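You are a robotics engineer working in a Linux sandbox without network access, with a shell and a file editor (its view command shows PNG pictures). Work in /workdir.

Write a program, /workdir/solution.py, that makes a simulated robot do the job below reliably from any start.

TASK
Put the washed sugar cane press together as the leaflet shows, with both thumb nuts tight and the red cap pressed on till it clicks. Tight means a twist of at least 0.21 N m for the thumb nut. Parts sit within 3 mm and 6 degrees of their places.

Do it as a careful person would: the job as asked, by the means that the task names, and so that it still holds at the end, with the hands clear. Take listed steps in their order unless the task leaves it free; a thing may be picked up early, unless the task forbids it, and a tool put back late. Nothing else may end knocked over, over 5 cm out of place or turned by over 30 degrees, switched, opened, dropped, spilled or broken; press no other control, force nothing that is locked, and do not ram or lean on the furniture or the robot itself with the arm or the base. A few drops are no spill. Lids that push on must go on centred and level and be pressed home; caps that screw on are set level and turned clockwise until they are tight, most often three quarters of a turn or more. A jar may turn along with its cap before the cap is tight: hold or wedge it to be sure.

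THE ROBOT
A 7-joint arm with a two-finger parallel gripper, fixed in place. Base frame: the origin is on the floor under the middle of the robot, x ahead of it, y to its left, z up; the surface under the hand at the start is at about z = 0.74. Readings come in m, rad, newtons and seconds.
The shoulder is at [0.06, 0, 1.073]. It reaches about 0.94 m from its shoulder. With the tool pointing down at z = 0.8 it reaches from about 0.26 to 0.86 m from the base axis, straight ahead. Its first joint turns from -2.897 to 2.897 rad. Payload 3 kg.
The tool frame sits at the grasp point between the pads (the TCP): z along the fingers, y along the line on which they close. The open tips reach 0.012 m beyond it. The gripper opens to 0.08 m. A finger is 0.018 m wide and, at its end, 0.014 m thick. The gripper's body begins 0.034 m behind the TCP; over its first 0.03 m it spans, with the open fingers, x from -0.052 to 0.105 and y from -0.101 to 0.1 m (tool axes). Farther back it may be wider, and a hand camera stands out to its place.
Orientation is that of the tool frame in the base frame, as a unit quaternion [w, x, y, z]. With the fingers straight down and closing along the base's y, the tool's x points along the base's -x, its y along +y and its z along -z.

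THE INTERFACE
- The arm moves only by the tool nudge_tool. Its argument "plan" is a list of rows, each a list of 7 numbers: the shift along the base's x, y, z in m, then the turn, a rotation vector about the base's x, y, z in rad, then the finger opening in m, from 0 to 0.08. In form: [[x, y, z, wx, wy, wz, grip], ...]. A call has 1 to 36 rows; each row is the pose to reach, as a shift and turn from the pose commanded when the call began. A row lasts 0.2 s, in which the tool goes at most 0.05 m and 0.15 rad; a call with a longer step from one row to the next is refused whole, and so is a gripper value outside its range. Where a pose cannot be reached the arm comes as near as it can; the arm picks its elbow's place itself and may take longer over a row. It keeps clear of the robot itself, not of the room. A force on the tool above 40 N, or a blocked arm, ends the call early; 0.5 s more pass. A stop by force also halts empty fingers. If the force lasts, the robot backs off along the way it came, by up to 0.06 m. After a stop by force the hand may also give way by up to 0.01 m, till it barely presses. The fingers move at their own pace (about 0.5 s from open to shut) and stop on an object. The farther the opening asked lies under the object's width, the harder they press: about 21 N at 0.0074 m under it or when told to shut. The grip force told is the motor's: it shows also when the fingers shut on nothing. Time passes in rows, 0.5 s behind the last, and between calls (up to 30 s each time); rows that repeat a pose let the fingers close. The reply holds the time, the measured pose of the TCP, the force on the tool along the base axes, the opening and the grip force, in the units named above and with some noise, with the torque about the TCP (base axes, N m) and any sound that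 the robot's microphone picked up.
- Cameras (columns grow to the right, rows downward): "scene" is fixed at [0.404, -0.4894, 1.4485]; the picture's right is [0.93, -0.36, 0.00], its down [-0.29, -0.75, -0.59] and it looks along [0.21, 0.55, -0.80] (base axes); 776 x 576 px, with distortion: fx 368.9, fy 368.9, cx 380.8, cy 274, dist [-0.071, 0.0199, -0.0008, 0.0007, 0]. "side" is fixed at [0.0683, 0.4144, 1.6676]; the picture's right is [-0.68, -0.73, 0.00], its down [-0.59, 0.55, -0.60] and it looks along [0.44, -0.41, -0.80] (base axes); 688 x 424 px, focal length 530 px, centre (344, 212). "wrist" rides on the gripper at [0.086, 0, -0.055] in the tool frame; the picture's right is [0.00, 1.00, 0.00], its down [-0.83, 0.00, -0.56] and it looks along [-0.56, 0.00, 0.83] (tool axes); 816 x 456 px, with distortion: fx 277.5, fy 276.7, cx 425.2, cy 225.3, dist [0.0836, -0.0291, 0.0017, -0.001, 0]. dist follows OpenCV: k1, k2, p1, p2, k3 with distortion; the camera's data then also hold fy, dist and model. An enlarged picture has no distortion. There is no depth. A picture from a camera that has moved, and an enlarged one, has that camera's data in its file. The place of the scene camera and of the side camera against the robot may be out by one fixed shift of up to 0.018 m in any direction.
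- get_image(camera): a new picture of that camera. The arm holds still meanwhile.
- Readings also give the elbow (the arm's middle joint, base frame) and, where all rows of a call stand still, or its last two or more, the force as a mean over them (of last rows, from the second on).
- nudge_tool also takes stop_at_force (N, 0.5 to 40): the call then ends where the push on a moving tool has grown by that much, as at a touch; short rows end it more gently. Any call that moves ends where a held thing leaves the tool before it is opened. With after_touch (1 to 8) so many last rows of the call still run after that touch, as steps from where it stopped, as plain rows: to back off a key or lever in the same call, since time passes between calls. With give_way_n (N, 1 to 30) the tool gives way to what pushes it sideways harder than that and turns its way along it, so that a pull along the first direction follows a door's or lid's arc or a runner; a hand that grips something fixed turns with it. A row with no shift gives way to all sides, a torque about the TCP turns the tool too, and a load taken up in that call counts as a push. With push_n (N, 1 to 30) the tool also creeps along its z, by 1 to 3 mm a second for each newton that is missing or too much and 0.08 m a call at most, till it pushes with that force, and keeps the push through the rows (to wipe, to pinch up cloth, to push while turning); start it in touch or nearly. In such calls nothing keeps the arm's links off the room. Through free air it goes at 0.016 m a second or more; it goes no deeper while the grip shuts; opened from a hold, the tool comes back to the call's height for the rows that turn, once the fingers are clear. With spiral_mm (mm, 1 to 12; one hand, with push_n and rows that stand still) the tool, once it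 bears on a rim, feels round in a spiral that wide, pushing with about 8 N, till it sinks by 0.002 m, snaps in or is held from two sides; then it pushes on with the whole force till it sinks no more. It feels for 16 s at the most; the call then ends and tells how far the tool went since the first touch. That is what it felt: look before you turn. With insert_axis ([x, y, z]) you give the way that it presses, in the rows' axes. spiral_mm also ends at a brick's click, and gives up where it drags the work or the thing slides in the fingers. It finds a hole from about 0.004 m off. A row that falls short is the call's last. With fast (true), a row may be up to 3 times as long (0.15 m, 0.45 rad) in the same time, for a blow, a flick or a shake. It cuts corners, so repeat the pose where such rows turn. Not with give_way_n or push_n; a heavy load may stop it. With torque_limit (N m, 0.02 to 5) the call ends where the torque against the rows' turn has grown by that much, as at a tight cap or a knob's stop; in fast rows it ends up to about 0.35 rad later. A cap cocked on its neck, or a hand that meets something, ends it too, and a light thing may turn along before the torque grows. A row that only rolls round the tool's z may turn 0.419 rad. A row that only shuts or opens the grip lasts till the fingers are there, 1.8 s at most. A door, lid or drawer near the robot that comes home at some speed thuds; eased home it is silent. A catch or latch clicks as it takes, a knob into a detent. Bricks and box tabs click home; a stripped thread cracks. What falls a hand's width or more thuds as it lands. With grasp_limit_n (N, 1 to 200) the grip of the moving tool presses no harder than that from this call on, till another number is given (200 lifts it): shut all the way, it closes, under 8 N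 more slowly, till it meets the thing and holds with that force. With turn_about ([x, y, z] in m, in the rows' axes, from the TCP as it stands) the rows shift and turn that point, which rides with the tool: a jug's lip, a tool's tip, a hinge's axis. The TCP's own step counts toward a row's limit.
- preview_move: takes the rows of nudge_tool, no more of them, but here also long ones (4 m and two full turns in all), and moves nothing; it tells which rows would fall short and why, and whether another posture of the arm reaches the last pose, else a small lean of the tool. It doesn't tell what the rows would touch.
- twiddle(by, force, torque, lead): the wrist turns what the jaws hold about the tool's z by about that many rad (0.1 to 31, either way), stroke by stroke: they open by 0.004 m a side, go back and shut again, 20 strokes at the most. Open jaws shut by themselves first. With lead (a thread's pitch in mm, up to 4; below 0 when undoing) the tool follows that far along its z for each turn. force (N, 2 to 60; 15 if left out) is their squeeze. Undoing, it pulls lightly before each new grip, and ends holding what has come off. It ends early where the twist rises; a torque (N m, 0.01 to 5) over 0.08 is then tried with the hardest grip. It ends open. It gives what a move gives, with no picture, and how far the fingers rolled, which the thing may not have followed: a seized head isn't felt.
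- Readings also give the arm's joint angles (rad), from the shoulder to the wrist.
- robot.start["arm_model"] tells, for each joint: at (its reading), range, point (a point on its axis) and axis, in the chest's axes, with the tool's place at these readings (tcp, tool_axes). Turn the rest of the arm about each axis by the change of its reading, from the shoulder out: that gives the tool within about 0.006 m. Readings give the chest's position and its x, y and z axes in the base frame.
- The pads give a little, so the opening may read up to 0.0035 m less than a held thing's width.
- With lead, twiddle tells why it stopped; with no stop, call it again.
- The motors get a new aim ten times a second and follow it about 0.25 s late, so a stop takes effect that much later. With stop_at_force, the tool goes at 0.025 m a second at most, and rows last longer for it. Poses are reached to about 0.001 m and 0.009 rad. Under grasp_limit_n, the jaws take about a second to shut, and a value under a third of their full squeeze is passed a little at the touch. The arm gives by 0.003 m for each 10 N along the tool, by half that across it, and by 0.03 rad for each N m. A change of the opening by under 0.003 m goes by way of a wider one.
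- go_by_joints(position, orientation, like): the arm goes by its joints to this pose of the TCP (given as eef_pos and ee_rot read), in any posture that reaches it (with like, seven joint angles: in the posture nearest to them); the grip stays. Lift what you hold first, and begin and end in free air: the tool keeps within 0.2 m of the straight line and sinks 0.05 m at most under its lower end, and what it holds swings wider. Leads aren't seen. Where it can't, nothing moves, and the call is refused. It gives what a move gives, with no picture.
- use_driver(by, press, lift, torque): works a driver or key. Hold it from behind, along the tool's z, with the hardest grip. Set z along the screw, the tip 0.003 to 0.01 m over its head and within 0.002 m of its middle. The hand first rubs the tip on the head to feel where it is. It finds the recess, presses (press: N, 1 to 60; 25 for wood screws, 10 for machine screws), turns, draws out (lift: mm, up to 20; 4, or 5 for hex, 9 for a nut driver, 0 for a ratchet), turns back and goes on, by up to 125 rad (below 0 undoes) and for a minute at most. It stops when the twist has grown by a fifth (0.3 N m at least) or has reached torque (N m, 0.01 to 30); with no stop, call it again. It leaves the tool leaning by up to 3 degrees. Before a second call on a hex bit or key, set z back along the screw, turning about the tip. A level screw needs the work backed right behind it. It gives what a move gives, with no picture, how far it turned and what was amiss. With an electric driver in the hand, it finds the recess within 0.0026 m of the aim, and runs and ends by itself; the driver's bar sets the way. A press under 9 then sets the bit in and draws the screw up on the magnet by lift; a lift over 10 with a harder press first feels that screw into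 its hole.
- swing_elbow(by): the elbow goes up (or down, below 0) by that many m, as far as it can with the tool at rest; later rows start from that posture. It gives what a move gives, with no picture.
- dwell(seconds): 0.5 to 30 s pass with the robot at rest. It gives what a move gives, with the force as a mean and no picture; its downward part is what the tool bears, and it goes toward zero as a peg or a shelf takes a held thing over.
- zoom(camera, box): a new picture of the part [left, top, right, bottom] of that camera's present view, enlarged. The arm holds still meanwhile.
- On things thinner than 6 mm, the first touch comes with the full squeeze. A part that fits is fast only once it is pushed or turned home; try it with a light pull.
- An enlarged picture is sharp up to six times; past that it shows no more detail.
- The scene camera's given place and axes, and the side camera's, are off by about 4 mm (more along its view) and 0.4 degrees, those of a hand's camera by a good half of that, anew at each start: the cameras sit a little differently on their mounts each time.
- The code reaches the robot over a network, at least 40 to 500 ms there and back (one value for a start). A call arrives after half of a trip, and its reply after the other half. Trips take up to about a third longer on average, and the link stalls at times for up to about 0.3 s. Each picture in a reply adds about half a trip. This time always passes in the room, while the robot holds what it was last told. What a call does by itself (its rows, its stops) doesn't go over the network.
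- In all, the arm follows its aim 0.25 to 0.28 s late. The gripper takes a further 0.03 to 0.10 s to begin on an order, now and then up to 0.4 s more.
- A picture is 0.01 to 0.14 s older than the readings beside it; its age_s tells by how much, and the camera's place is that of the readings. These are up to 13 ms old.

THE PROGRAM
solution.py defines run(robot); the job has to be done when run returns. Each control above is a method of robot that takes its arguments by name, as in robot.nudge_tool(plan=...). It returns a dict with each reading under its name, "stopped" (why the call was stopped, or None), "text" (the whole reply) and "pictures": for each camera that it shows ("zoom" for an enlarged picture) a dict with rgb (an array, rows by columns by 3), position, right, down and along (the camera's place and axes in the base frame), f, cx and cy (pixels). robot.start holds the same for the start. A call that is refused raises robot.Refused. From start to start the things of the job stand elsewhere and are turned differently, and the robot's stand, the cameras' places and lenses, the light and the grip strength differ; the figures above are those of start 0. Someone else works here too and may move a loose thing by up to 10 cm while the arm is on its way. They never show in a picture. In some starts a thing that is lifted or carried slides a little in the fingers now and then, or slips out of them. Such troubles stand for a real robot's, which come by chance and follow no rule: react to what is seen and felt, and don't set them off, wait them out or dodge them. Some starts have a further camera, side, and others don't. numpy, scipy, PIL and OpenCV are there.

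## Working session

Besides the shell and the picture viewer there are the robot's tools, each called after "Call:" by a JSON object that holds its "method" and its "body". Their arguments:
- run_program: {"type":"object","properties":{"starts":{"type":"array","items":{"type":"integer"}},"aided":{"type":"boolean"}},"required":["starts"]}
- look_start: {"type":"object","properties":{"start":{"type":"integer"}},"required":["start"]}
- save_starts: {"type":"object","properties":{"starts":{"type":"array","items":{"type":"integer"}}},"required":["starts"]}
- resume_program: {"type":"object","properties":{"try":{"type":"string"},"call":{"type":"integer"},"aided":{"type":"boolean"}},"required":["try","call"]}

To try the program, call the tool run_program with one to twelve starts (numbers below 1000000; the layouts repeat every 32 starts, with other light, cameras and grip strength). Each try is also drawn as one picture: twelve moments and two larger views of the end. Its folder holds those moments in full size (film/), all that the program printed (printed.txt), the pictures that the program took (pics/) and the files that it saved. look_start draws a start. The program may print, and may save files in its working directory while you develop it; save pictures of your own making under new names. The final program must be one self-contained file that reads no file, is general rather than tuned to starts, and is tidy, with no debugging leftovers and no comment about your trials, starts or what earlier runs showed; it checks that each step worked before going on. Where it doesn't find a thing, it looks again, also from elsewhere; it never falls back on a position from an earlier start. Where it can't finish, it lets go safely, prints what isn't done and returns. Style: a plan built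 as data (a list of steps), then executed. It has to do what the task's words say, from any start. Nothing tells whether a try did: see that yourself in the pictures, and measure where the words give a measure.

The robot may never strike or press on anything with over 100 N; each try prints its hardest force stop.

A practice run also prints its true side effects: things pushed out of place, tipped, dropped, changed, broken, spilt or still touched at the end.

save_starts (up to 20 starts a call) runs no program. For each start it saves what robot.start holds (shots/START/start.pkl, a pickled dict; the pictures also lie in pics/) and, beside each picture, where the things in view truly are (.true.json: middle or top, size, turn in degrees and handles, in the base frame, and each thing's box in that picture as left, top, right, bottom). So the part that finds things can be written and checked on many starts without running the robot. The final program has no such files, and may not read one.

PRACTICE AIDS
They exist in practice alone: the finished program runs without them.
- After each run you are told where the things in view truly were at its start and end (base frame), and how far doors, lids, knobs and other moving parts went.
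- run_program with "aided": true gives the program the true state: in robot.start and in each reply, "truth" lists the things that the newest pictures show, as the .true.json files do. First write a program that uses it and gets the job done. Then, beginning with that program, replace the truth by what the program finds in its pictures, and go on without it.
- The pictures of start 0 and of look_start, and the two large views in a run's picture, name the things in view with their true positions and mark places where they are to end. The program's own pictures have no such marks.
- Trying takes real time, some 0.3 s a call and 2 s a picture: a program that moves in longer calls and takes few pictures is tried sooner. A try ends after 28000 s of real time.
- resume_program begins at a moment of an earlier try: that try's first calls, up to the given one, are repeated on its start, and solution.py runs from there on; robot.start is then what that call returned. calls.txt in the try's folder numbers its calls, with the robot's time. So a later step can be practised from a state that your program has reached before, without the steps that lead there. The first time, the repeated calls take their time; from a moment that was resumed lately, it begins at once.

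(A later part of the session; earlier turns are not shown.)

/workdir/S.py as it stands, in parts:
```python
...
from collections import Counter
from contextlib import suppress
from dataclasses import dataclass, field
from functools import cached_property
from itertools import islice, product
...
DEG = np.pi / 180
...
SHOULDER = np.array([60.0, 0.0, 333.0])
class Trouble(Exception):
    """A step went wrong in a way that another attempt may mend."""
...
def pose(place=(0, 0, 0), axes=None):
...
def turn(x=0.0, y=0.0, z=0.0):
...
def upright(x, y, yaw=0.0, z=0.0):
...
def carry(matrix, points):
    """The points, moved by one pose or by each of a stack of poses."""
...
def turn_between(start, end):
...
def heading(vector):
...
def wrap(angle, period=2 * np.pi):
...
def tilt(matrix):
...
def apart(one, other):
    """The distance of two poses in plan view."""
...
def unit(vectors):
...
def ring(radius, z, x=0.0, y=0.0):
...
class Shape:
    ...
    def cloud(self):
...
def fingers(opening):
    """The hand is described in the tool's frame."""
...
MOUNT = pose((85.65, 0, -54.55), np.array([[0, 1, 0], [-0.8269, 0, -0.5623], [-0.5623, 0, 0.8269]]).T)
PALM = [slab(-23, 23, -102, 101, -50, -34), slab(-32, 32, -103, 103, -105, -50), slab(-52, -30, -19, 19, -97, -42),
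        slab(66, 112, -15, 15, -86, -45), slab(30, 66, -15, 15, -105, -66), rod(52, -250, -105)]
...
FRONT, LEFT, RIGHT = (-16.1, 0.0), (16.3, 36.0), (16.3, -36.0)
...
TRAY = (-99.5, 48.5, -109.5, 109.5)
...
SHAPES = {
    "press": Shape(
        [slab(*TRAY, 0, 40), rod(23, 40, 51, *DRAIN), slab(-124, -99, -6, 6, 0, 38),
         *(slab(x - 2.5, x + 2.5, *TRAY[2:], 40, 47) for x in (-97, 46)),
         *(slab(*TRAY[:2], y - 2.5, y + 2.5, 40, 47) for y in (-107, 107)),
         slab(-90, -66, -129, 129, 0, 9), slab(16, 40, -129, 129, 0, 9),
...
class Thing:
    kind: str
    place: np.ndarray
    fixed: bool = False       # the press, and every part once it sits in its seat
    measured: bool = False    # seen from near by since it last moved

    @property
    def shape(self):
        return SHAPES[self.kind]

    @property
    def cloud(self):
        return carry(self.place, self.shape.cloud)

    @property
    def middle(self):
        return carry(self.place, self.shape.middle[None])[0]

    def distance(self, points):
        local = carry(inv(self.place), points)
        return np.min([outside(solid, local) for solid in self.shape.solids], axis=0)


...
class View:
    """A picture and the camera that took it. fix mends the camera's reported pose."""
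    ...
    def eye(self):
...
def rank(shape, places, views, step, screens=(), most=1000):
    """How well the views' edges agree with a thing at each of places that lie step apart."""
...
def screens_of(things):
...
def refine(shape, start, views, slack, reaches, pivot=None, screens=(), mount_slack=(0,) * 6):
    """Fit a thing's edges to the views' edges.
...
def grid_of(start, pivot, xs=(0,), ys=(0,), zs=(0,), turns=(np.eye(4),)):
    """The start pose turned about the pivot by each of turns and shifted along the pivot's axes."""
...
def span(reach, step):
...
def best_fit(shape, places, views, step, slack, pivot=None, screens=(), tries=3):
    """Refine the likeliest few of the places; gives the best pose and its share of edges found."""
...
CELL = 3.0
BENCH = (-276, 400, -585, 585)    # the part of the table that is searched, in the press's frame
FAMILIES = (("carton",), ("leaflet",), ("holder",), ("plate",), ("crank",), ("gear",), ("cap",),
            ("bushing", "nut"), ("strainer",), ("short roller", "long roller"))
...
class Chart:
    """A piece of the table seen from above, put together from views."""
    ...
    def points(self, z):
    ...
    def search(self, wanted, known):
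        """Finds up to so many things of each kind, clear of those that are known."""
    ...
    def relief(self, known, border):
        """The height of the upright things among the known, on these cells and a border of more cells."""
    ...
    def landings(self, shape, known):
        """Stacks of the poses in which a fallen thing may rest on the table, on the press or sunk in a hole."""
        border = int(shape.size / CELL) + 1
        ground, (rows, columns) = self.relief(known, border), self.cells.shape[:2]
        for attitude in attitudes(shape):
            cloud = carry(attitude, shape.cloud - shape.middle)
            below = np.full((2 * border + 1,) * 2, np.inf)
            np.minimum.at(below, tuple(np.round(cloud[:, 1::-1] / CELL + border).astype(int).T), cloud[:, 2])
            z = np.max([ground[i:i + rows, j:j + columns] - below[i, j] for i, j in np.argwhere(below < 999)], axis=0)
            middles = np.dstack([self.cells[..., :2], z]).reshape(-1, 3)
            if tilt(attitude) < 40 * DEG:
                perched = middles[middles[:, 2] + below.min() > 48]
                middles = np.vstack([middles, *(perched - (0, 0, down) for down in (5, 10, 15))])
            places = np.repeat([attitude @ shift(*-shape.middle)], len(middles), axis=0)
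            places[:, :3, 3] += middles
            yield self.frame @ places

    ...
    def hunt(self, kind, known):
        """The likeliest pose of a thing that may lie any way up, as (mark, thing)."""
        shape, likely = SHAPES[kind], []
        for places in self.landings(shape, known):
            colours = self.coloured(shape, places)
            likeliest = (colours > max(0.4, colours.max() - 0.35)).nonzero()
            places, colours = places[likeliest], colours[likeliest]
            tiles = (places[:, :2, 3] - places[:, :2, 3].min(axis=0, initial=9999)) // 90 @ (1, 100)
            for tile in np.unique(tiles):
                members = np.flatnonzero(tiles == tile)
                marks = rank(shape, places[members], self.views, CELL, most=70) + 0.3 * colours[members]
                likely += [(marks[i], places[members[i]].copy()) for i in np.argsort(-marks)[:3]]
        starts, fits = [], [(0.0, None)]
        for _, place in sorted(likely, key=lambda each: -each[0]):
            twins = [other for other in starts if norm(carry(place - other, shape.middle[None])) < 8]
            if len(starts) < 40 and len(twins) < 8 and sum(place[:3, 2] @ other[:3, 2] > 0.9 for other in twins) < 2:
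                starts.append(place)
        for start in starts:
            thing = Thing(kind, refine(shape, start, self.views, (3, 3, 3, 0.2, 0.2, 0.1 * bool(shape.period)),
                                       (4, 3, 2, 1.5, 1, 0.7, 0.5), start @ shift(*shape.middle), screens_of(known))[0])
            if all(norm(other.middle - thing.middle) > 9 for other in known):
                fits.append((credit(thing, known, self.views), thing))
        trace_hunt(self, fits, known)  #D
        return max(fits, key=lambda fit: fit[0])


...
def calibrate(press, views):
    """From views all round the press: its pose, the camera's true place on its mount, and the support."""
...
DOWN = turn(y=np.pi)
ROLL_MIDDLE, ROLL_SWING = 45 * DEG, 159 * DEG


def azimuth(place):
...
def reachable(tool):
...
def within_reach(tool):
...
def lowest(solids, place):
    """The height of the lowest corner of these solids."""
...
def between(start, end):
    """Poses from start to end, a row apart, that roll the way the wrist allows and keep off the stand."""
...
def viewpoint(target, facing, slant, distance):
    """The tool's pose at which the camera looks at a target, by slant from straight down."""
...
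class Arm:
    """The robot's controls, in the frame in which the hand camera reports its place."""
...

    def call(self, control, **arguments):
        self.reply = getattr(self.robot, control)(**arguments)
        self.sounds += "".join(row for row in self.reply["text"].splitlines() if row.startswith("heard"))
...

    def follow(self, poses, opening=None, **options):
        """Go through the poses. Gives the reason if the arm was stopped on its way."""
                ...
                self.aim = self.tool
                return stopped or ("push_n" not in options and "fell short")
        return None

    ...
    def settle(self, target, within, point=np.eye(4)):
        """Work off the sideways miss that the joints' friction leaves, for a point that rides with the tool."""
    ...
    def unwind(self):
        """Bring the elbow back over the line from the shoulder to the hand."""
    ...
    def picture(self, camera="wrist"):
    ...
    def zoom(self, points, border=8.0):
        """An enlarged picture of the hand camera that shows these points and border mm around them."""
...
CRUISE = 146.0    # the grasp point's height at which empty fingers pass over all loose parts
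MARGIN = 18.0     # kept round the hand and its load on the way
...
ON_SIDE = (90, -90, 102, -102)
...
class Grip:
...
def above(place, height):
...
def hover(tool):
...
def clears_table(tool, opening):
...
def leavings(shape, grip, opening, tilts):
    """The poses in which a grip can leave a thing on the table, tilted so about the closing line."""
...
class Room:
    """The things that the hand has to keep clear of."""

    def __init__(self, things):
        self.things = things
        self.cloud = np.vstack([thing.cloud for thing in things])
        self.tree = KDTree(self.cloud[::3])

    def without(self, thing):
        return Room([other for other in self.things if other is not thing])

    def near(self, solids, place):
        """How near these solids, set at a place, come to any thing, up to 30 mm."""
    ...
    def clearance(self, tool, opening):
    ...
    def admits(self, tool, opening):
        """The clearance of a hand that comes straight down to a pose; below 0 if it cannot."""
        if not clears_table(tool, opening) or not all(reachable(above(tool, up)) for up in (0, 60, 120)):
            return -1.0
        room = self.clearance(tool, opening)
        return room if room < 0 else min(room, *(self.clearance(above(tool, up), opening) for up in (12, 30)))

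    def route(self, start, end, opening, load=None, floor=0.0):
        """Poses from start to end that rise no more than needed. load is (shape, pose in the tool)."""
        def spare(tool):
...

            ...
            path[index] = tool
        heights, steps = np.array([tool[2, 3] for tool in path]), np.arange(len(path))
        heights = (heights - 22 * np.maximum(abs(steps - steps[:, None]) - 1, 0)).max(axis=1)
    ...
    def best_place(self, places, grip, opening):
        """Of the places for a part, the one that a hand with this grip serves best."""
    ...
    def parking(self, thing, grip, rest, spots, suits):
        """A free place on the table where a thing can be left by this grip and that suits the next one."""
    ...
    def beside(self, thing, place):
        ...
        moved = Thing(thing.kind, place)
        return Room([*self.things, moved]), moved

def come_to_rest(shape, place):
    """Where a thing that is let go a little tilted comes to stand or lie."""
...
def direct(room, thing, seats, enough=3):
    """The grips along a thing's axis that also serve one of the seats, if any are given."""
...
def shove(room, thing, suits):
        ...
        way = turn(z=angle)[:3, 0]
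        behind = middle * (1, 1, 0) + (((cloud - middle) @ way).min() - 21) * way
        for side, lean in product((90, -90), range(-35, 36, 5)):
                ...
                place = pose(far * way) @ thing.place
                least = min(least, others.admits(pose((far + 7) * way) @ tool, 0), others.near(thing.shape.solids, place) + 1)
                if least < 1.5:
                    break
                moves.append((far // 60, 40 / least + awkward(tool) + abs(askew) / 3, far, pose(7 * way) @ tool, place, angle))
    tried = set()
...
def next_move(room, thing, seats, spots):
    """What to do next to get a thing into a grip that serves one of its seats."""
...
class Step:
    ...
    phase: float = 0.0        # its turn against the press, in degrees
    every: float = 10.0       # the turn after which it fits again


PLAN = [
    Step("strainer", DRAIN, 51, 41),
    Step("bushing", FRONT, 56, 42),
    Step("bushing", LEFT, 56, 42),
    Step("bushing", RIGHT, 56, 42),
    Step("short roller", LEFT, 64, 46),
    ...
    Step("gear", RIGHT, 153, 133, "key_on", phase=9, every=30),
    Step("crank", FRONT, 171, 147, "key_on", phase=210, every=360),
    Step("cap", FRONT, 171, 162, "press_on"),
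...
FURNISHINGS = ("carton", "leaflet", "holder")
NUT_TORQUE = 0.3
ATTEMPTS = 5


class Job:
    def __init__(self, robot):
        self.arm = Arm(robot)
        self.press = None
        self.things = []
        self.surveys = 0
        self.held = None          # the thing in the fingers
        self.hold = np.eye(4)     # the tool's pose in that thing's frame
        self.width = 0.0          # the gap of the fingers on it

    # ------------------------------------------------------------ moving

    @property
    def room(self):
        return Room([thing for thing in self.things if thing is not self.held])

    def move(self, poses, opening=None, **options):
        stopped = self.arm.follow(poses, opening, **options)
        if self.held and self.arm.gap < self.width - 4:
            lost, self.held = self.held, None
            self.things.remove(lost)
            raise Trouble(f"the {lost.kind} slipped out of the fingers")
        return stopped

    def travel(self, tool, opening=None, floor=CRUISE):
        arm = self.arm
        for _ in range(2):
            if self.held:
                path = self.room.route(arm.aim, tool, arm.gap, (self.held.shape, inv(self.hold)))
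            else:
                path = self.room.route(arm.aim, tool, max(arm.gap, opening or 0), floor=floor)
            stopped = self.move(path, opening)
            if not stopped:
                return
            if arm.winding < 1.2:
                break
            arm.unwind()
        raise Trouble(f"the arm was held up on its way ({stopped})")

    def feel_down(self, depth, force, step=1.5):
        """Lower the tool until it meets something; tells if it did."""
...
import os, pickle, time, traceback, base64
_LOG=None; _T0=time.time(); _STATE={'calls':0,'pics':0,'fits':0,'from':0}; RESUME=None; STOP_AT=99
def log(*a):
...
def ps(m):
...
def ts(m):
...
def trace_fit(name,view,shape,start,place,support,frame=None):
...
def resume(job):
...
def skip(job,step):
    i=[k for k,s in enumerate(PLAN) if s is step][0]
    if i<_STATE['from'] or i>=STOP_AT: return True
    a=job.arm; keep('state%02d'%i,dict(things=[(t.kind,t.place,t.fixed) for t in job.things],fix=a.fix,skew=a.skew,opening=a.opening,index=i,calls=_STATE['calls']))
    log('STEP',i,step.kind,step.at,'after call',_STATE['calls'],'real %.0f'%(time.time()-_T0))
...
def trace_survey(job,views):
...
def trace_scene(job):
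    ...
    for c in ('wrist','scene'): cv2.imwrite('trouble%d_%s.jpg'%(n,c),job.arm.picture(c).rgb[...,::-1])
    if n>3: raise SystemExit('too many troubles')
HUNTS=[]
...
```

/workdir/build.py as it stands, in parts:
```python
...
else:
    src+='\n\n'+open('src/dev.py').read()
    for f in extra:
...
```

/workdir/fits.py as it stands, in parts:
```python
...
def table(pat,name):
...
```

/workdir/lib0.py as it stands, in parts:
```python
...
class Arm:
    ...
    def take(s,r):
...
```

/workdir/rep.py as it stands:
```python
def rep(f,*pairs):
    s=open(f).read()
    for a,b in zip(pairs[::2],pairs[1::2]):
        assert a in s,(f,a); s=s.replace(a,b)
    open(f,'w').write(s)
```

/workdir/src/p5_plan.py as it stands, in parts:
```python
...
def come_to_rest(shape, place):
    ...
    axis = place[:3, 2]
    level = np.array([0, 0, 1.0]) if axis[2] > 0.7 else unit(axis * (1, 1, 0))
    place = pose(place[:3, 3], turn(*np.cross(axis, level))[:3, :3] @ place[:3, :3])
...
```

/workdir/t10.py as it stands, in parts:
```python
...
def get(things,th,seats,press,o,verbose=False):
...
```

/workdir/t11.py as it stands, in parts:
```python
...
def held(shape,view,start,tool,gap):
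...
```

```bash
cd /workdir && python3 - <<'EOF'
from rep import rep
rep('src/p3_detect.py','''        ground, (rows, columns) = self.relief(known, border), self.cells.shape[:2]
''','''        ground, (rows, columns) = self.relief(known, border), self.cells.shape[:2]
        skip = 1 + (shape.size > 65)
''','''            z = np.max([ground[i:i + rows, j:j + columns] - below[i, j] for i, j in np.argwhere(below < 999)], axis=0)
            middles = np.dstack([self.cells[..., :2], z]).reshape(-1, 3)
''','''            z = reduce(np.maximum, (ground[i:i + rows:skip, j:j + columns:skip] - below[i, j]
                                    for i, j in np.argwhere(below < np.inf)))
            middles = np.dstack([self.cells[::skip, ::skip, :2], z]).reshape(-1, 3)
''','rank(shape, places[members], self.views, CELL, most=70)','rank(shape, places[members], self.views, CELL + shape.size / 50, most=70)')
rep('src/p1_geometry.py','from functools import cached_property','from functools import cached_property, reduce')
rep('src/p5_plan.py','''    """The things that the hand has to keep clear of."""

    def __init__(self, things):
        self.things = things
''','''    """The things that the hand has to keep clear of, and the poses at which it has come to grief."""

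    def __init__(self, things, shunned=()):
        self.things, self.shunned = things, shunned
''','if other is not thing])\n\n    def near','if other is not thing], self.shunned)\n\n    def near',
'return Room([*self.things, moved]), moved','return Room([*self.things, moved], self.shunned), moved',
'''        if not clears_table(tool, opening) or not all(reachable(above(tool, up)) for up in (0, 60, 120)):
            return -1.0
        room = self.clearance(tool, opening)
        return room if room < 0 else min(room, *(self.clearance(above(tool, up), opening) for up in (12, 30)))
''','''        if not clears_table(tool, opening) or not all(reachable(above(tool, up)) for up in (0, 60, 120)) \\
                or any(apart(tool, bad) < 12 and norm(turn_between(tool, bad)) < 12 * DEG for bad in self.shunned):
            return -1.0
        room = 30.0
        for up in (0, 12, 30, 60, 95):
            if room > 0:
                room = min(room, self.clearance(above(tool, up), opening))
        return room

    def raised(self, tool, opening, load=None, floor=0.0):
        """The pose, lifted until the hand and its load are clear. load is (shape, pose in the tool)."""
        while tool[2, 3] < 450:
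            room = min(self.clearance(tool, opening), lowest(PALM + fingers(opening), tool) + 6)
            if load:
                solids, place = load[0].solids, tool @ load[1]
                room = min(room, self.near(solids, place), lowest(solids, place) + 6)
            if (lack := max(MARGIN - room, floor - tool[2, 3])) <= 0:
                break
            tool = above(tool, max(lack, 6))
        return tool
''')
s=open('src/p5_plan.py').read()
a=s.index('        """Poses from start to end that rise'); b=s.index('        heights, steps =')
s=s[:a]+'''        """Poses from start to end that rise no more than needed."""
        path = [self.raised(tool, opening, load, floor) for tool in (start, *between(start, end))]
'''+s[b:]
s=s.replace('''                least = min(least, others.admits(pose((far + 7) * way) @ tool, 0), others''','''                least = min(least, others.admits(pose(far * way) @ tool, 0), others''').replace('far, pose(7 * way) @ tool, place, angle))','far, tool, place, angle))').replace('.min() - 21) * way','.min() - 20) * way')
open('src/p5_plan.py','w').write(s)

s=open('src/p6_job.py').read()
head=s[:s.index('class Job:')].replace('ATTEMPTS = 5','ATTEMPTS = 7')
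open('src/p6_job.py','w').write(head+'''class Job:
    def __init__(self, robot):
        self.arm = Arm(robot)
        self.troubles = (Trouble, robot.Refused)
        self.press = None
        self.things = []
        self.surveys = 0
        self.strays = set()       # the kinds of which one got out of hand and may lie anywhere, any way up
        self.ghosts = []          # things that were seen from afar, but not from near by
        self.shunned = []         # tool poses at which taking or leaving a thing has failed
        self.held = None          # the thing in the fingers
        self.hold = np.eye(4)     # the tool's pose in that thing's frame
        self.width = 0.0          # the gap of the fingers on it

    # ------------------------------------------------------------ moving

    @property
    def room(self):
        return Room([thing for thing in self.things if thing is not self.held], self.shunned)

    @property
    def load(self):
        """The pose of the held thing."""
        return self.arm.tool @ inv(self.hold)

    def move(self, poses, opening=None, retreat=False, **options):
        """Go through poses, minding the held thing and the arm. Gives the reason for a stop."""
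        stopped = self.arm.follow(poses, opening, **options)
        if self.held and (self.arm.gap < self.width - 4 or "left the tool" in str(stopped)):
            lost, self.held = self.held, None
            self.things.remove(lost)
            self.strays.add(lost.kind)
            raise Trouble(f"the {lost.kind} slipped out of the fingers")
        if "leant on" in self.arm.reply["text"] and not retreat:
            raise Trouble("the arm touched something")
        return stopped

    def travel(self, tool, opening=None, floor=CRUISE):
        arm = self.arm
        for _ in range(3):
            if self.held:
                path = self.room.route(arm.aim, tool, arm.gap, (self.held.shape, inv(self.hold)))
            else:
                arm.unwind()
                path = self.room.route(arm.aim, tool, max(arm.gap, opening or 0), floor=floor)
            stopped = self.move(path, opening)
            if not stopped:
                return
            if stopped != SHORT:
                break
            if arm.winding > 1.2:
                arm.unwind()
        raise Trouble(f"the arm was held up on its way ({stopped})")

    def feel_down(self, depth, force, step=1.5):
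        """Lower the tool until it meets something; tells if it did."""
        rows = [above(self.arm.aim, -down) for down in np.linspace(0, depth, int(abs(depth) / step) + 2)[1:]]
        return bool(self.move(rows, stop_at_force=force))

    def rise(self):
        return self.move([within_reach(above(self.arm.aim, max(30, 210 - self.arm.aim[2, 3])))], retreat=True)

    def go_to_look(self, tools, floor=CRUISE):
        """Take the empty hand to the first of these poses that it reaches, or as near as it can get."""
        tool = self.room.raised(next(filter(reachable, tools), within_reach(tools[-1])), 80, floor=floor)
        try:
            self.travel(within_reach(tool), 80, floor)
        except Trouble:
            self.rise()

    # ------------------------------------------------------------ looking

    def find_press(self):
        """Find the press, and with it the camera's true place on the hand."""
        arm = self.arm
        views = [View(picture) for picture in arm.reply["pictures"].values()]
        for bearing in (0, 35, 70, -35, -70, None):
            mark, place = max(map(spot_press, views), key=lambda fit: fit[0])
            log('press', mark, ps(place))  #D
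            if mark > 0.5 and self.measure_press(place):
                return
            if bearing is not None:
                target = SHOULDER * (1, 1, 0) + 560 * turn(z=bearing * DEG)[:3, 0]
                self.move([within_reach(above(arm.aim, max(350 - arm.aim[2, 3], 0)))])
                self.move(between(arm.aim, viewpoint(target, bearing * DEG, 22 * DEG, 450)), 80)
                views = [arm.picture(), arm.picture("scene")]
        raise Trouble("the press is nowhere to be seen")

    def measure_press(self, place):
        self.press = Thing("press", place, fixed=True)
        self.things = [self.press]
        bed, views = carry(place, ring(70, 55, -25)[:, :3]), []
        for roll, slant, distance in ((-80, 22, 320), (-80, 26, 185), (10, 26, 185), (55, 14, 330),
                                      (100, 26, 185), (190, 26, 185)):
            tool = viewpoint(bed.mean(axis=0), azimuth(place) + roll * DEG, slant * DEG, distance)
            self.travel(within_reach(tool), 80, floor=CRUISE if views else 280)
            views.append(self.arm.zoom(bed, 15))
        self.press.place, fix, support = calibrate(place, views)
        if support > 0.45:
            self.arm.fix = fix
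        return support > 0.45

    def missing(self):
        """How many things of each kind are neither in their seats nor measured."""
        sure = Counter(thing.kind for thing in self.things if thing.fixed or thing.measured)
        return Counter([*FURNISHINGS, *(step.kind for step in PLAN)]) - sure

    def survey(self):
        """Look the whole table over afresh, each time from other places."""
        frame, views = self.press.place, []
        askew, aside = ((0, 0), (25, 50), (-25, -50))[self.surveys % 3]
        self.surveys += 1
        for x, y in (*((-130, y) for y in (-390, -130, 130, 390)), *((80, y) for y in (390, 130, -130, -390))):
            target = carry(frame, np.array([[x, y + aside, 0.0]]))[0]
            self.go_to_look([viewpoint(target, heading(frame[:3, 0]) + askew * DEG, slant * DEG, 400)
                             for slant in (10, 18, 26, 34, 42, 50, 10)], floor=280)
            views.append(self.arm.picture())
        known = [thing for thing in self.things if thing.fixed or thing.measured]
        self.things = known + Chart(frame, BENCH, views).search(self.missing(), known + self.ghosts)
        trace_survey(self, views)  #D

    def look_round(self, points, distance, border):
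        """Enlarged pictures of these points from three sides."""
        middle, views = (points.min(axis=0) + points.max(axis=0)) / 2, []
        for side in (-60, 30, 120) if self.surveys % 2 else (90, 0, -70):
            self.go_to_look([viewpoint(middle, azimuth(pose(middle)) + share * side * DEG, slant * DEG, distance)
                             for share, slant in ((1, 24), (0.7, 32), (0.5, 40), (0.3, 50), (0.3, 35))])
            views.append(self.arm.zoom(points, border))
        return views

    def search_press(self):
        """Look for stray parts that have fallen on the press or against it."""
        known = [thing for thing in self.things if thing.fixed or thing.measured]
        kinds = [kind for kind in self.missing() if kind in self.strays]
        if kinds:
            views = self.look_round(np.vstack([thing.cloud for thing in self.things if thing.fixed]), 300, 30)
        for kind in kinds:
            bounds = np.add(TRAY, max(30, 0.6 * SHAPES[kind].size) * np.array([-1, 1, -1, 1]))
            mark, thing = Chart(self.press.place, bounds, views).hunt(kind, known + self.ghosts)
            if mark > 0.45:
                thing.measured = True
                self.things.append(thing)

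    def neighbours(self, thing):
        return [other for other in self.things if other is not thing and apart(other.place, thing.place) < 200]

    def examine(self, thing):
        """Measure a loose thing from three sides, whichever way up it lies, and make sure of its kind."""
        size = thing.shape.size
        x, y, _ = carry(inv(self.press.place), thing.middle[None])[0]
        reach = 22 + size / 4
        chart = Chart(self.press.place, (x - reach, x + reach, y - reach, y + reach),
                      self.look_round(thing.cloud, 160 + size, reach))
        kinds = [kind for family in FAMILIES if thing.kind in family for kind in family if kind in self.missing()]
        others = [other for other in self.neighbours(thing) if other.fixed or norm(other.middle - thing.middle) > 30]
        mark, found = max((chart.hunt(kind, others) for kind in kinds), key=lambda fit: fit[0])
        self.things.remove(thing)
        if mark < 0.42:
            self.ghosts.append(thing)
            raise Trouble(f"the {thing.kind} is not where it was seen")
        expected, thing.kind, thing.place, thing.measured = thing.kind, found.kind, found.place, True
        self.things.append(thing)
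        if found.kind != expected:
            raise Trouble(f"what looked like a {expected} is a {found.kind}")

    def inspect(self, thing):
        """Measure a loose thing from where the hand is, and from all round if that leaves a doubt."""
        start = thing.place
        view = self.arm.zoom(thing.cloud, 14)
        pivot = upright(*thing.middle[:2], heading(start[:3, 1]))
        if tilt(start) > 60 * DEG or thing.shape.period > 1:
            yaws = np.concatenate([span(12.5, 2.5), span(12.5, 2.5) + 180])
        else:
            yaws = span(30 if thing.shape.period else 0, 2.5)
        places = grid_of(start, pivot, span(11, 1.2), span(11, 1.2), turns=[turn(z=yaw * DEG) for yaw in yaws])
        fits = {kind: best_fit(SHAPES[kind], places, [view], 1.2, (3, 3, 0, 0, 0, 0.1 * (len(yaws) > 1)),
                               inv(start) @ pivot, screens_of(self.neighbours(thing)))
                for family in FAMILIES if thing.kind in family for kind in family if kind in self.missing()}
        place, support = fits[thing.kind]
        trace_fit('inspect', view, thing.shape, start, place, support)  #D
        log('   rivals', *['%s %.2f' % (k, f[1]) for k, f in fits.items()])  #D
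        if support > max(0.62, *(rival - 0.05 for _, rival in fits.values())):
            thing.place, thing.measured = place, True
        else:
            self.examine(thing)

    def measure_hold(self):
        """Find out how the held thing has moved in the fingers; tells if it could."""
        arm, shape = self.arm, self.held.shape
        view = arm.zoom(carry(self.load, shape.core), 10)
        tool = view.reported @ inv(MOUNT)
        start, screens, spin = tool @ inv(self.hold), [(tool, fingers(arm.gap))], 0.03 * bool(shape.period)
        places = grid_of(start, tool, span(6, 1), (0,), span(8, 1), [turn(y=lean * DEG) for lean in span(12, 2)])
        place, support = best_fit(shape, places, [view], 1.0, (3, 0.3, 2, 0.005, 0.06, spin), self.hold, screens)
        trace_fit('hold', view, shape, start, place, support, tool)  #D
        if support < 0.45:
            return False
        sideways, _, along = tool[:3, :3].T @ (place - start)[:3, 3]
        if np.ptp(shape.core, axis=0).max() < 70 and abs(sideways) < 3.5 \\
                and norm(turn_between(start, place)[:2]) < 3 * DEG:
            # One picture tells a small thing's distance less well than the grasp does.
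            slid = pose((along + 0.67 * sideways) * tool[:3, 2]) @ start
            place = refine(shape, slid, [view], (0, 0, 2, 0, 0, spin), (1, 0.7, 0.5), tool, screens)[0]
            log('   kept', tool[:3, :3].T @ (place - start)[:3, 3])  #D
        self.hold = inv(place) @ tool
        return True

    def measure_shaft(self, step):
        """The turn of the hexagon on a roller's shaft against the press."""
        shape = SHAPES["long shaft" if step.at == FRONT else "short shaft"]
        start = self.press.place @ upright(*step.at, z=46)
        top, fits = carry(start, shape.cloud), []
        screens = screens_of(thing for thing in self.things if thing.fixed and thing.kind == "gear")
        places = grid_of(start, start, span(1.5, 0.5), span(1.5, 0.5), span(1, 1),
                         [turn(z=yaw * DEG) for yaw in span(30, 3)])
        for facing in (0, 70, -70):
            self.go_to_look([viewpoint(top.mean(axis=0), azimuth(start) + facing * DEG, 26 * DEG, 110)])
            view = self.arm.zoom(top, 5)
            fits.append(best_fit(shape, places, [view], 0.5, (1, 1, 1, 0, 0, 0.1), screens=screens))
            trace_fit('shaft', view, shape, start, *fits[-1])  #D
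            if fits[-1][1] > 0.6:
                break
        return heading((inv(self.press.place) @ max(fits, key=lambda fit: fit[1])[0])[:3, 0])

    def check(self, thing, seat):
        """Look if a part that was let go sits in its seat."""
        shape = thing.shape
        view = self.arm.zoom(carry(seat, shape.core), 10)
        yaws = span({"gear": 30, "crank": 12}.get(thing.kind, 0), 3)
        places = grid_of(seat, seat, span(1, 1), span(1, 1), np.arange(-3, 26), [turn(z=yaw * DEG) for yaw in yaws])
        place, support = best_fit(shape, places, [view], 1.0, (0.3, 0.3, 3, 0.02, 0.02, 0.1 * bool(shape.period)),
                                  screens=screens_of(self.neighbours(thing)))
        trace_fit('check', view, shape, seat, place, support, self.press.place)  #D
        if support < 0.5 or not sits(thing.kind, place, seat):
            raise Trouble(f"the {thing.kind} does not sit in its place")
        thing.place = place

    # ------------------------------------------------------------ taking and leaving

    def reach_down(self, thing, grip):
        """Lower the fingers beside a thing."""
        arm, tool = self.arm, thing.place @ grip.tool
        thing.measured = False
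        path = between(arm.aim, above(tool, thing.cloud[:, 2].max() - lowest(fingers(grip.opening), tool) + 4))
        if self.move(path + path[-1:], grip.opening) not in (None, SHORT):
            raise Trouble(f"the hand met something over the {thing.kind}")
        arm.settle(tool, 0.8)
        if self.feel_down(arm.tool[2, 3] - tool[2, 3], 6, step=4) and arm.tool[2, 3] > tool[2, 3] + 2.5:
            raise Trouble(f"the fingers met something on their way down to the {thing.kind}")

    def pick(self, thing, grip):
        arm = self.arm
        self.reach_down(thing, grip)
        arm.grip(0)
        if abs(arm.gap + 0.5 - grip.width) > 3:
            if arm.gap > 3:
                self.strays.add(thing.kind)
            arm.grip(grip.opening)
            raise Trouble(f"the fingers did not close on the {thing.kind}")
        self.held, self.width, self.hold = thing, arm.gap, inv(thing.place) @ arm.tool
        closing = self.hold[:3, 1]
        self.hold[:3, 3] -= closing * (closing @ (self.hold - grip.tool)[:3, 3])

    def push(self, thing, grip, place):
        arm, way = self.arm, (place - thing.place)[:3, 3]
        self.reach_down(thing, grip)
        start = arm.tool
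        self.move([pose(share * way) @ arm.aim for share in np.linspace(0, 1, int(norm(way) / 5) + 2)[1:]],
                  stop_at_force=15)
        thing.place = pose((arm.tool - start)[:3, 3] * (1, 1, 0) - 6 * unit(way)) @ thing.place
        self.move([pose(-5 * unit(way)) @ arm.aim])
        self.rise()

    def poise(self, place):
        """Bring the held thing to a place, exactly."""
        self.travel(above(place, 10) @ self.hold)
        if not self.measure_hold():
            raise Trouble(f"the {self.held.kind} does not sit in the fingers as it should")
        self.move([above(place, 3) @ self.hold, place @ self.hold, place @ self.hold])
        self.arm.settle(place @ self.hold, 0.5, inv(self.hold))

    def let_go(self, play=8):
        arm = self.arm
        self.held.place, self.held = self.load, None
        self.move([arm.aim] * 2, self.width + 1.5 + play, retreat=True)
        self.move([above(arm.aim, 5), above(arm.aim, 15), above(arm.aim, 35)], retreat=True)

    def park(self, place):
        """Leave the held thing on the table."""
        thing = self.held
        self.travel(above(place, 45) @ self.hold)
        if not self.measure_hold() or tilt(place) > 5 * DEG and thing.shape.topple > 30 and thing.shape.steady:
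            self.strays.add(thing.kind)
        self.move([above(place, 42) @ self.hold] * 2)
        if self.feel_down(self.load[2, 3] - place[2, 3] - 6, 5, step=5) and self.load[2, 3] > place[2, 3] + 14 \\
                and thing.kind not in self.strays:
            raise Trouble(f"something lies where the {thing.kind} was to be left")
        if self.load[2, 3] < place[2, 3] + 9:
            self.feel_down(14, 3, step=1)
        self.let_go(12)
        thing.place = come_to_rest(thing.shape, thing.place)

    @property
    def spots(self):
        """Places on the table that may serve to leave a part at."""
        x, y = np.meshgrid(np.arange(-210, 170, 20.0), np.arange(-500, 501, 20.0))
        spots = carry(self.press.place, np.column_stack([x.ravel(), y.ravel(), 0 * x.ravel()]))
        return spots[abs(norm((spots - SHOULDER)[:, :2], axis=1) - 550) < 150]

    def choose(self, kind, seats):
        """The loose part to use next: one that lies on the press, else the easiest to take."""
        loose = [thing for thing in self.things if thing.kind == kind and not thing.fixed]
        if not loose:
            self.strays.add(kind)
            raise Trouble(f"no {kind} was found")
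        return min(loose, key=lambda thing: (thing.cloud[:, 2].min() < 25, not direct(self.room, thing, seats, 1),
                                             apart(thing.place, self.press.place)))

    def fetch(self, wanted, seats):
        """Get a part into the fingers by a grip that serves its seat."""
        for _ in range(16):
            if wanted.kind in self.strays and not wanted.measured:
                self.examine(wanted)
            move = next_move(self.room, wanted, seats, self.spots)
            thing, grip, place = move.thing, move.grip, move.place
            log(' grip', thing.kind, ts(thing.place @ grip.tool), grip.tool[:3, 3], grip.opening, grip.cost, place is not None and ps(place))  #D
            tool = thing.place @ grip.tool
            way = inv(self.arm.aim) @ hover(tool)
            if norm(way[:3, 3]) > 6 or norm(turn_between(np.eye(4), way)) > 6 * DEG:
                self.travel(hover(tool), grip.opening)
            if not thing.measured:
                self.inspect(thing)
                continue
            with self.risking(tool):
                if grip.width:
                    self.pick(thing, grip)
                else:
                    self.push(thing, grip, place)
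            if place is None:
                return
            if grip.width:
                with self.risking(place @ grip.tool):
                    self.park(place)
        raise Trouble(f"the {wanted.kind} could not be brought into a good grip")

    @contextmanager
    def risking(self, tool):
        """A tool pose stays shunned if the work at it ends in trouble."""
        self.shunned.append(tool)
        yield
        self.shunned.pop()

    # ------------------------------------------------------------ seating parts

    def swivel(self, angle, lift=0.0):
        """Turn the held thing about its own axis."""
        place = above(self.arm.aim, lift) @ inv(self.hold)
        shares = [*np.linspace(0, 1, int(abs(angle) / 0.06) + 2), 1]
        self.move([place @ turn(z=angle * share) @ self.hold for share in shares])

    def sink(self, goal, beyond, swivels=(), feel_round=True):
        """Lower the held thing's foot to a height, feeling for the way in where it catches."""
        for angle in (0, *swivels):
            if angle:
                self.swivel(angle * DEG, lift=1.5)
            self.feel_down(max(self.load[2, 3] - goal + beyond, 0), 8)
            for _ in range(2 * feel_round):
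                if self.load[2, 3] > goal + 2.5:
                    self.move([self.arm.aim] * 3, push_n=10, spiral_mm=3.5)
            log(' height', self.load[2, 3], goal)  #D
            if self.load[2, 3] < goal + 3.5:
                return
        raise Trouble(f"the {self.held.kind} did not go in")

    def set_in(self, step, seat):
        self.sink(step.foot, 3, swivels=(0.7, -1.4))
        self.let_go()

    def screw_on(self, step, seat):
        arm = self.arm
        self.feel_down(max(self.load[2, 3] - step.foot, 1), 5, step=1)
        log(' height', self.load[2, 3], step.foot)  #D
        roll = arm.reply["joint angles"][6]
        self.held.place, self.held = seat, None
        for _ in range(6):
            arm.call("twiddle", by=31, force=15, torque=NUT_TORQUE, lead=1.25)
            if tight := "torque asked for" in arm.reply["text"]:
                break
        arm.aim = arm.tool
        back = roll - arm.reply["joint angles"][6]
        self.move([above(arm.aim, 15), above(arm.aim, 35)], arm.gap)
        self.move([arm.aim @ turn(z=back * share) for share in np.linspace(0, 1, 9)[1:]])
        if not tight:
            raise Trouble("the nut did not come tight")

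    def key_on(self, step, seat):
        """Slip a part on its hexagon, turn it with the roller to where it belongs, and lower it home."""
        keyed = 148 if step.kind == "gear" else 152
        self.sink(keyed - 0.7, -0.7, swivels=(8, -16, 24, -32))
        if self.load[2, 3] > step.foot + 2 or step.kind == "crank":
            self.swivel(wrap(heading(seat[:3, 0]) - heading(self.load[:3, 0])), lift=0.3)
            self.sink(step.foot, 3, swivels=(10, -20, 25), feel_round=step.kind == "crank")
        self.let_go(6)

    def press_on(self, step, seat):
        arm = self.arm
        arm.sounds = ""
        self.sink(step.foot + 1.5, 2)
        for force in (22, 34):
            if not arm.heard_click:
                self.feel_down(3 + 0.4 * force, force, step=1)
        log(' height', self.load[2, 3], step.foot)  #D
        if not arm.heard_click:
            raise Trouble("the cap did not click")
        self.move([arm.tool])
        self.let_go()

    def carry_out(self, step):
        seats = [self.press.place @ upright(*step.at, (step.phase + yaw) * DEG, step.foot)
                 for yaw in np.arange(0, 360, step.every)]
        thing = self.choose(step.kind, seats)
        if thing.measured and any(sits(step.kind, thing.place, seat) for seat in seats) \\
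                and {"screw_on": False, "press_on": self.arm.heard_click}.get(step.action, True):
            thing.fixed = True
            return
        shaft = self.measure_shaft(step) if step.action == "key_on" else None
        self.fetch(thing, seats)
        if apart(self.load, seats[0]) < 2.5 and tilt(self.load) < 5 * DEG and self.load[2, 3] < step.entry + 1.5:
            seat = min(seats, key=lambda seat: norm(turn_between(self.load, seat)))
        else:
            seat = self.room.best_place(seats, self.hold, self.width + 8)
            askew = 0.0 if shaft is None else wrap(shaft + step.corner * DEG - heading((inv(self.press.place) @ seat)[:3, 0]), 60 * DEG)
            log(' askew', np.degrees(askew))  #D
            self.poise(above(seat, step.entry - step.foot + 3) @ turn(z=askew))
        try:
            getattr(self, step.action)(step, seat)
            self.check(thing, seat)
        except Trouble:
            if not self.held:
                self.strays.add(step.kind)
            raise
        thing.fixed = True

    # ------------------------------------------------------------ mending what went wrong

    def put_down(self):
        """Come up, and leave what the fingers hold on the table."""
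        if self.rise() not in (None, SHORT) and self.held:
            self.strays.add(self.held.kind)
            self.let_go()
        if thing := self.held:
            thing.place = self.load
            grip, steady = Grip(self.hold, self.width, min(self.width + 14, 80)), thing.shape.steady
            for rest in leavings(thing.shape, self.hold, grip.opening, (0, steady, -steady, *ON_SIDE, 180)):
                if (place := self.room.parking(thing, grip, rest, self.spots, lambda *moved: True)) is not None:
                    with self.risking(place @ self.hold):
                        return self.park(place)
            raise Trouble(f"there is no place to leave the {thing.kind}")

    def do(self, step):
        self.ghosts, self.shunned = [], []
        for attempt in range(ATTEMPTS):
            try:
                if attempt:
                    self.put_down()
                    self.search_press()
                    self.survey()
                return self.carry_out(step)
            except self.troubles as trouble:
                print(f"{step.kind}: {trouble}")
                log('TROUBLE', trouble)  #D
                trace_scene(self)  #D
        raise Trouble(f"the {step.kind} could not be fitted")

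    def withdraw(self):
        """Leave the hand empty and clear of everything."""
        with suppress(*self.troubles):
            self.put_down()
        with suppress(*self.troubles):
            if self.held:
                self.feel_down(self.load[2, 3] + 20, 4, step=4)
                self.let_go()
        with suppress(*self.troubles):
            self.rise()


def run(robot):
    job, steps = Job(robot), list(PLAN)
    resume(job)  #D
    try:
        job.find_press()
        job.survey()
        while steps:
            skip(job, steps[0])  #D
            job.do(steps[0])
            del steps[0]
        print("The press is put together.")
    except job.troubles as trouble:
        print(f"Giving up: {trouble}. Not done: {', '.join(step.kind for step in steps)}.")
    finally:
        job.withdraw()
''')
rep('src/p6_job.py','''    every: float = 10.0       # the turn after which it fits again
''','''    every: float = 10.0       # the turn after which it fits again
    corner: float = 0.0       # where its hexagon has a corner
''','phase=210, every=360)','phase=210, every=360, corner=30)','''

class Job:''','''

def sits(kind, place, seat):
    """Whether a part at this place counts as being in the seat."""
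    askew = abs(wrap(heading(place[:3, 0]) - heading(seat[:3, 0]))) if SHAPES[kind].period > 1 else 0
    return norm((place - seat)[:3, 3]) < 4 and tilt(place) < 5 * DEG and askew < 6 * DEG


class Job:''')
rep('src/p1_geometry.py','from contextlib import suppress','from contextlib import contextmanager, suppress')
rep('src/p4_arm.py','''ROLL_MIDDLE, ROLL_SWING''' + ''' = 45 * DEG, 159 * DEG
''','''ROLL_MIDDLE, ROLL_SWING = 45 * DEG, 159 * DEG
SHORT = "it fell short"
''','''return stopped or ("push_n" not in options and "fell short")''','''return stopped or (None if "push_n" in options else SHORT)''','''    def call(self, control''','''    @property
    def heard_click(self):
        return "snap" in self.sounds or "click" in self.sounds

    def call(self, control''')
rep('src/dev.py',"if n>3: raise SystemExit('too many troubles')","if n>MAXT: raise SystemExit('too many troubles')","RESUME=None; STOP_AT=99","RESUME=None; STOP_AT=99; MAXT=8")
rep('src/dev.py',"    if i<_STATE['from'] or i>=STOP_AT: return True\n","    if i>=STOP_AT: raise SystemExit('stop')\n")
EOF
python3 build.py lib && python3 -m pyflakes S.py 2>/dev/null | head; python3 -c "import S"; grep -h -E "check" runs/015*/log.txt | awk '{print $0}' | grep -B0 -E "rot \[[-0-9., ]*, -?([3-9]|[1-9][0-9])\.[0-9]\]" | head -20 | cut -c1-100; grep -h -A40 "STEP 13" runs/015*/log.txt | grep check | cut -c1-100
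```

```text
  fit59 check 0.84 d [-0.88, -0.62, 2.33] rot [0.3, -1.5, -3.6] 
--
  fit46 check 0.86 d [0.47, -1.39, 0.91] rot [0.5, -0.2, 9.5] 
  fit50 check 0.81 d [-0.36, -1.43, 2.7] rot [1.6, -1.5, -3.3] 
  fit55 check 0.83 d [-0.91, -0.51, 2.86] rot [-0.1, -1.2, -2.2] 
  fit52 check 0.92 d [0.85, 0.23, 2.02] rot [1.2, -1.6, -2.9] 
  fit52 check 0.84 d [0.94, 0.18, 0.78] rot [0.8, -0.4, -0.0] 
  fit50 check 0.81 d [-0.36, -1.43, 2.7] rot [1.6, -1.5, -3.3] 
  fit53 check 0.83 d [-0.54, -1.31, 3.18] rot [1.4, -2.3, -0.1] 
  fit56 check 0.83 d [-1.28, 0.33, 2.39] rot [-0.2, 0.4, 0.4] 
  fit55 check 0.87 d [-1.31, 0.24, 1.1] rot [0.3, -0.0, -0.6] 
  fit48 check 0.93 d [0.92, 0.27, 0.89] rot [0.6, 0.6, 1.8] 
  fit55 check 0.92 d [-0.07, 0.1, 0.98] rot [-0.6, 0.3, -0.8] 
```

```bash
cd /workdir && python3 - <<'EOF'
from rep import rep
s=open('src/p6_job.py').read()
a=s.index('        if not self.measure_hold() or tilt(place)'); b=s.index('        self.let_go(12)')
s=s[:a]+'''        if not (sure := self.measure_hold()):
            self.strays.add(thing.kind)
        self.move([above(place, 42) @ self.hold] * 2)
        if not self.feel_down(36, 5, step=5):
            self.feel_down(14 if sure else 50, 3, step=1)
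        elif sure and self.load[2, 3] > place[2, 3] + 14:
            raise Trouble(f"something lies where the {thing.kind} was to be left")
'''+s[b:]
open('src/p6_job.py','w').write(s)
rep('src/p6_job.py','''        return spots[abs(norm((spots - SHOULDER)[:, :2], axis=1) - 550) < 150]
''','''        for tool in self.shunned:
            spots = spots[norm(spots[:, :2] - tool[:2, 3], axis=1) > 70]
        return spots[abs(norm((spots - SHOULDER)[:, :2], axis=1) - 550) < 150]
''','''    def examine(self''','''    def lookalikes(self, thing):
        """A thing's kind, and those that it may have been mistaken for."""
        family = next(family for family in FAMILIES if thing.kind in family)
        return [kind for kind in family if kind == thing.kind or kind in self.missing()]

    def examine(self''','''        kinds = [kind for family in FAMILIES if thing.kind in family for kind in family if kind in self.missing()]
''','','for kind in kinds), key=lambda fit: fit[0])\n        self.things.remove','for kind in self.lookalikes(thing)), key=lambda fit: fit[0])\n        self.things.remove',
'for family in FAMILIES if thing.kind in family for kind in family if kind in self.missing()}','for kind in self.lookalikes(thing)}')
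rep('src/p5_plan.py','level = np.array([0, 0, 1.0]) if axis[2] > 0.7 else unit(axis * (1, 1, 0))','level = unit(axis * ((0, 0, 1) if abs(axis[2]) > 0.7 else (1, 1, 0)))')
EOF
cat > scen_slip.py <<'EOF'
_call = Arm.call
def _slippy(self, control, **a):
    job = _STATE['job']
    if 'rng' not in _STATE:
        seed = int(abs(self.robot.start['eef_pos'][0]) * 1e5 + abs(self.robot.start['eef_pos'][1]) * 1e4) + SALT
        _STATE['rng'] = rng = np.random.default_rng(seed); _STATE['lifts'] = 0
        _STATE['drops'] = {int(rng.integers(1, 5)), int(rng.integers(5, 19))}; log('DROPS', _STATE['drops'])
    if control == 'nudge_tool' and job.held and len(a['plan']) > 7 and 'stop_at_force' not in a and _STATE.get('was') is not job.hold and _STATE.get('fresh'):
        _STATE['lifts'] += 1; _STATE['fresh'] = False
        if _STATE['lifts'] in _STATE['drops']:
            n = len(a['plan']); cut = int(min(n - 1, 30) * _STATE['rng'].uniform(0.15, 1) ** 0.6)
            rows = [list(r) for r in (a['plan'] + [a['plan'][-1]] * 6)[:cut + 2]]
            rows += [list(rows[-1]) for _ in range(4)]
            for r in rows[cut:cut + 3]: r[6] = min(0.08, self.gap / 1000 + 0.03)
            _call(self, control, plan=rows); log('DROP', job.held.kind, cut, n, (inv(job.press.place) @ job.load)[:3, 3])
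            self.aim = self.tool
            return 'the held thing left the tool'
    if not job.held: _STATE['fresh'] = True
    return _call(self, control, **a)
Arm.call = _slippy
EOF
python3 build.py lib; python3 build.py dev SALT=0 scen_slip.py; python3 t10.py 11
```

```text
11 t15 short roller r541 tilt90>0 lean-23,39>6,-44 z54 c14 t0; SHOVE 139 plate r635 tilt0>0 lean4,29>-2,29 z19 c22 t9; plate r657 tilt0>0 lean23,9>15,-19 z17 c8 t1
```

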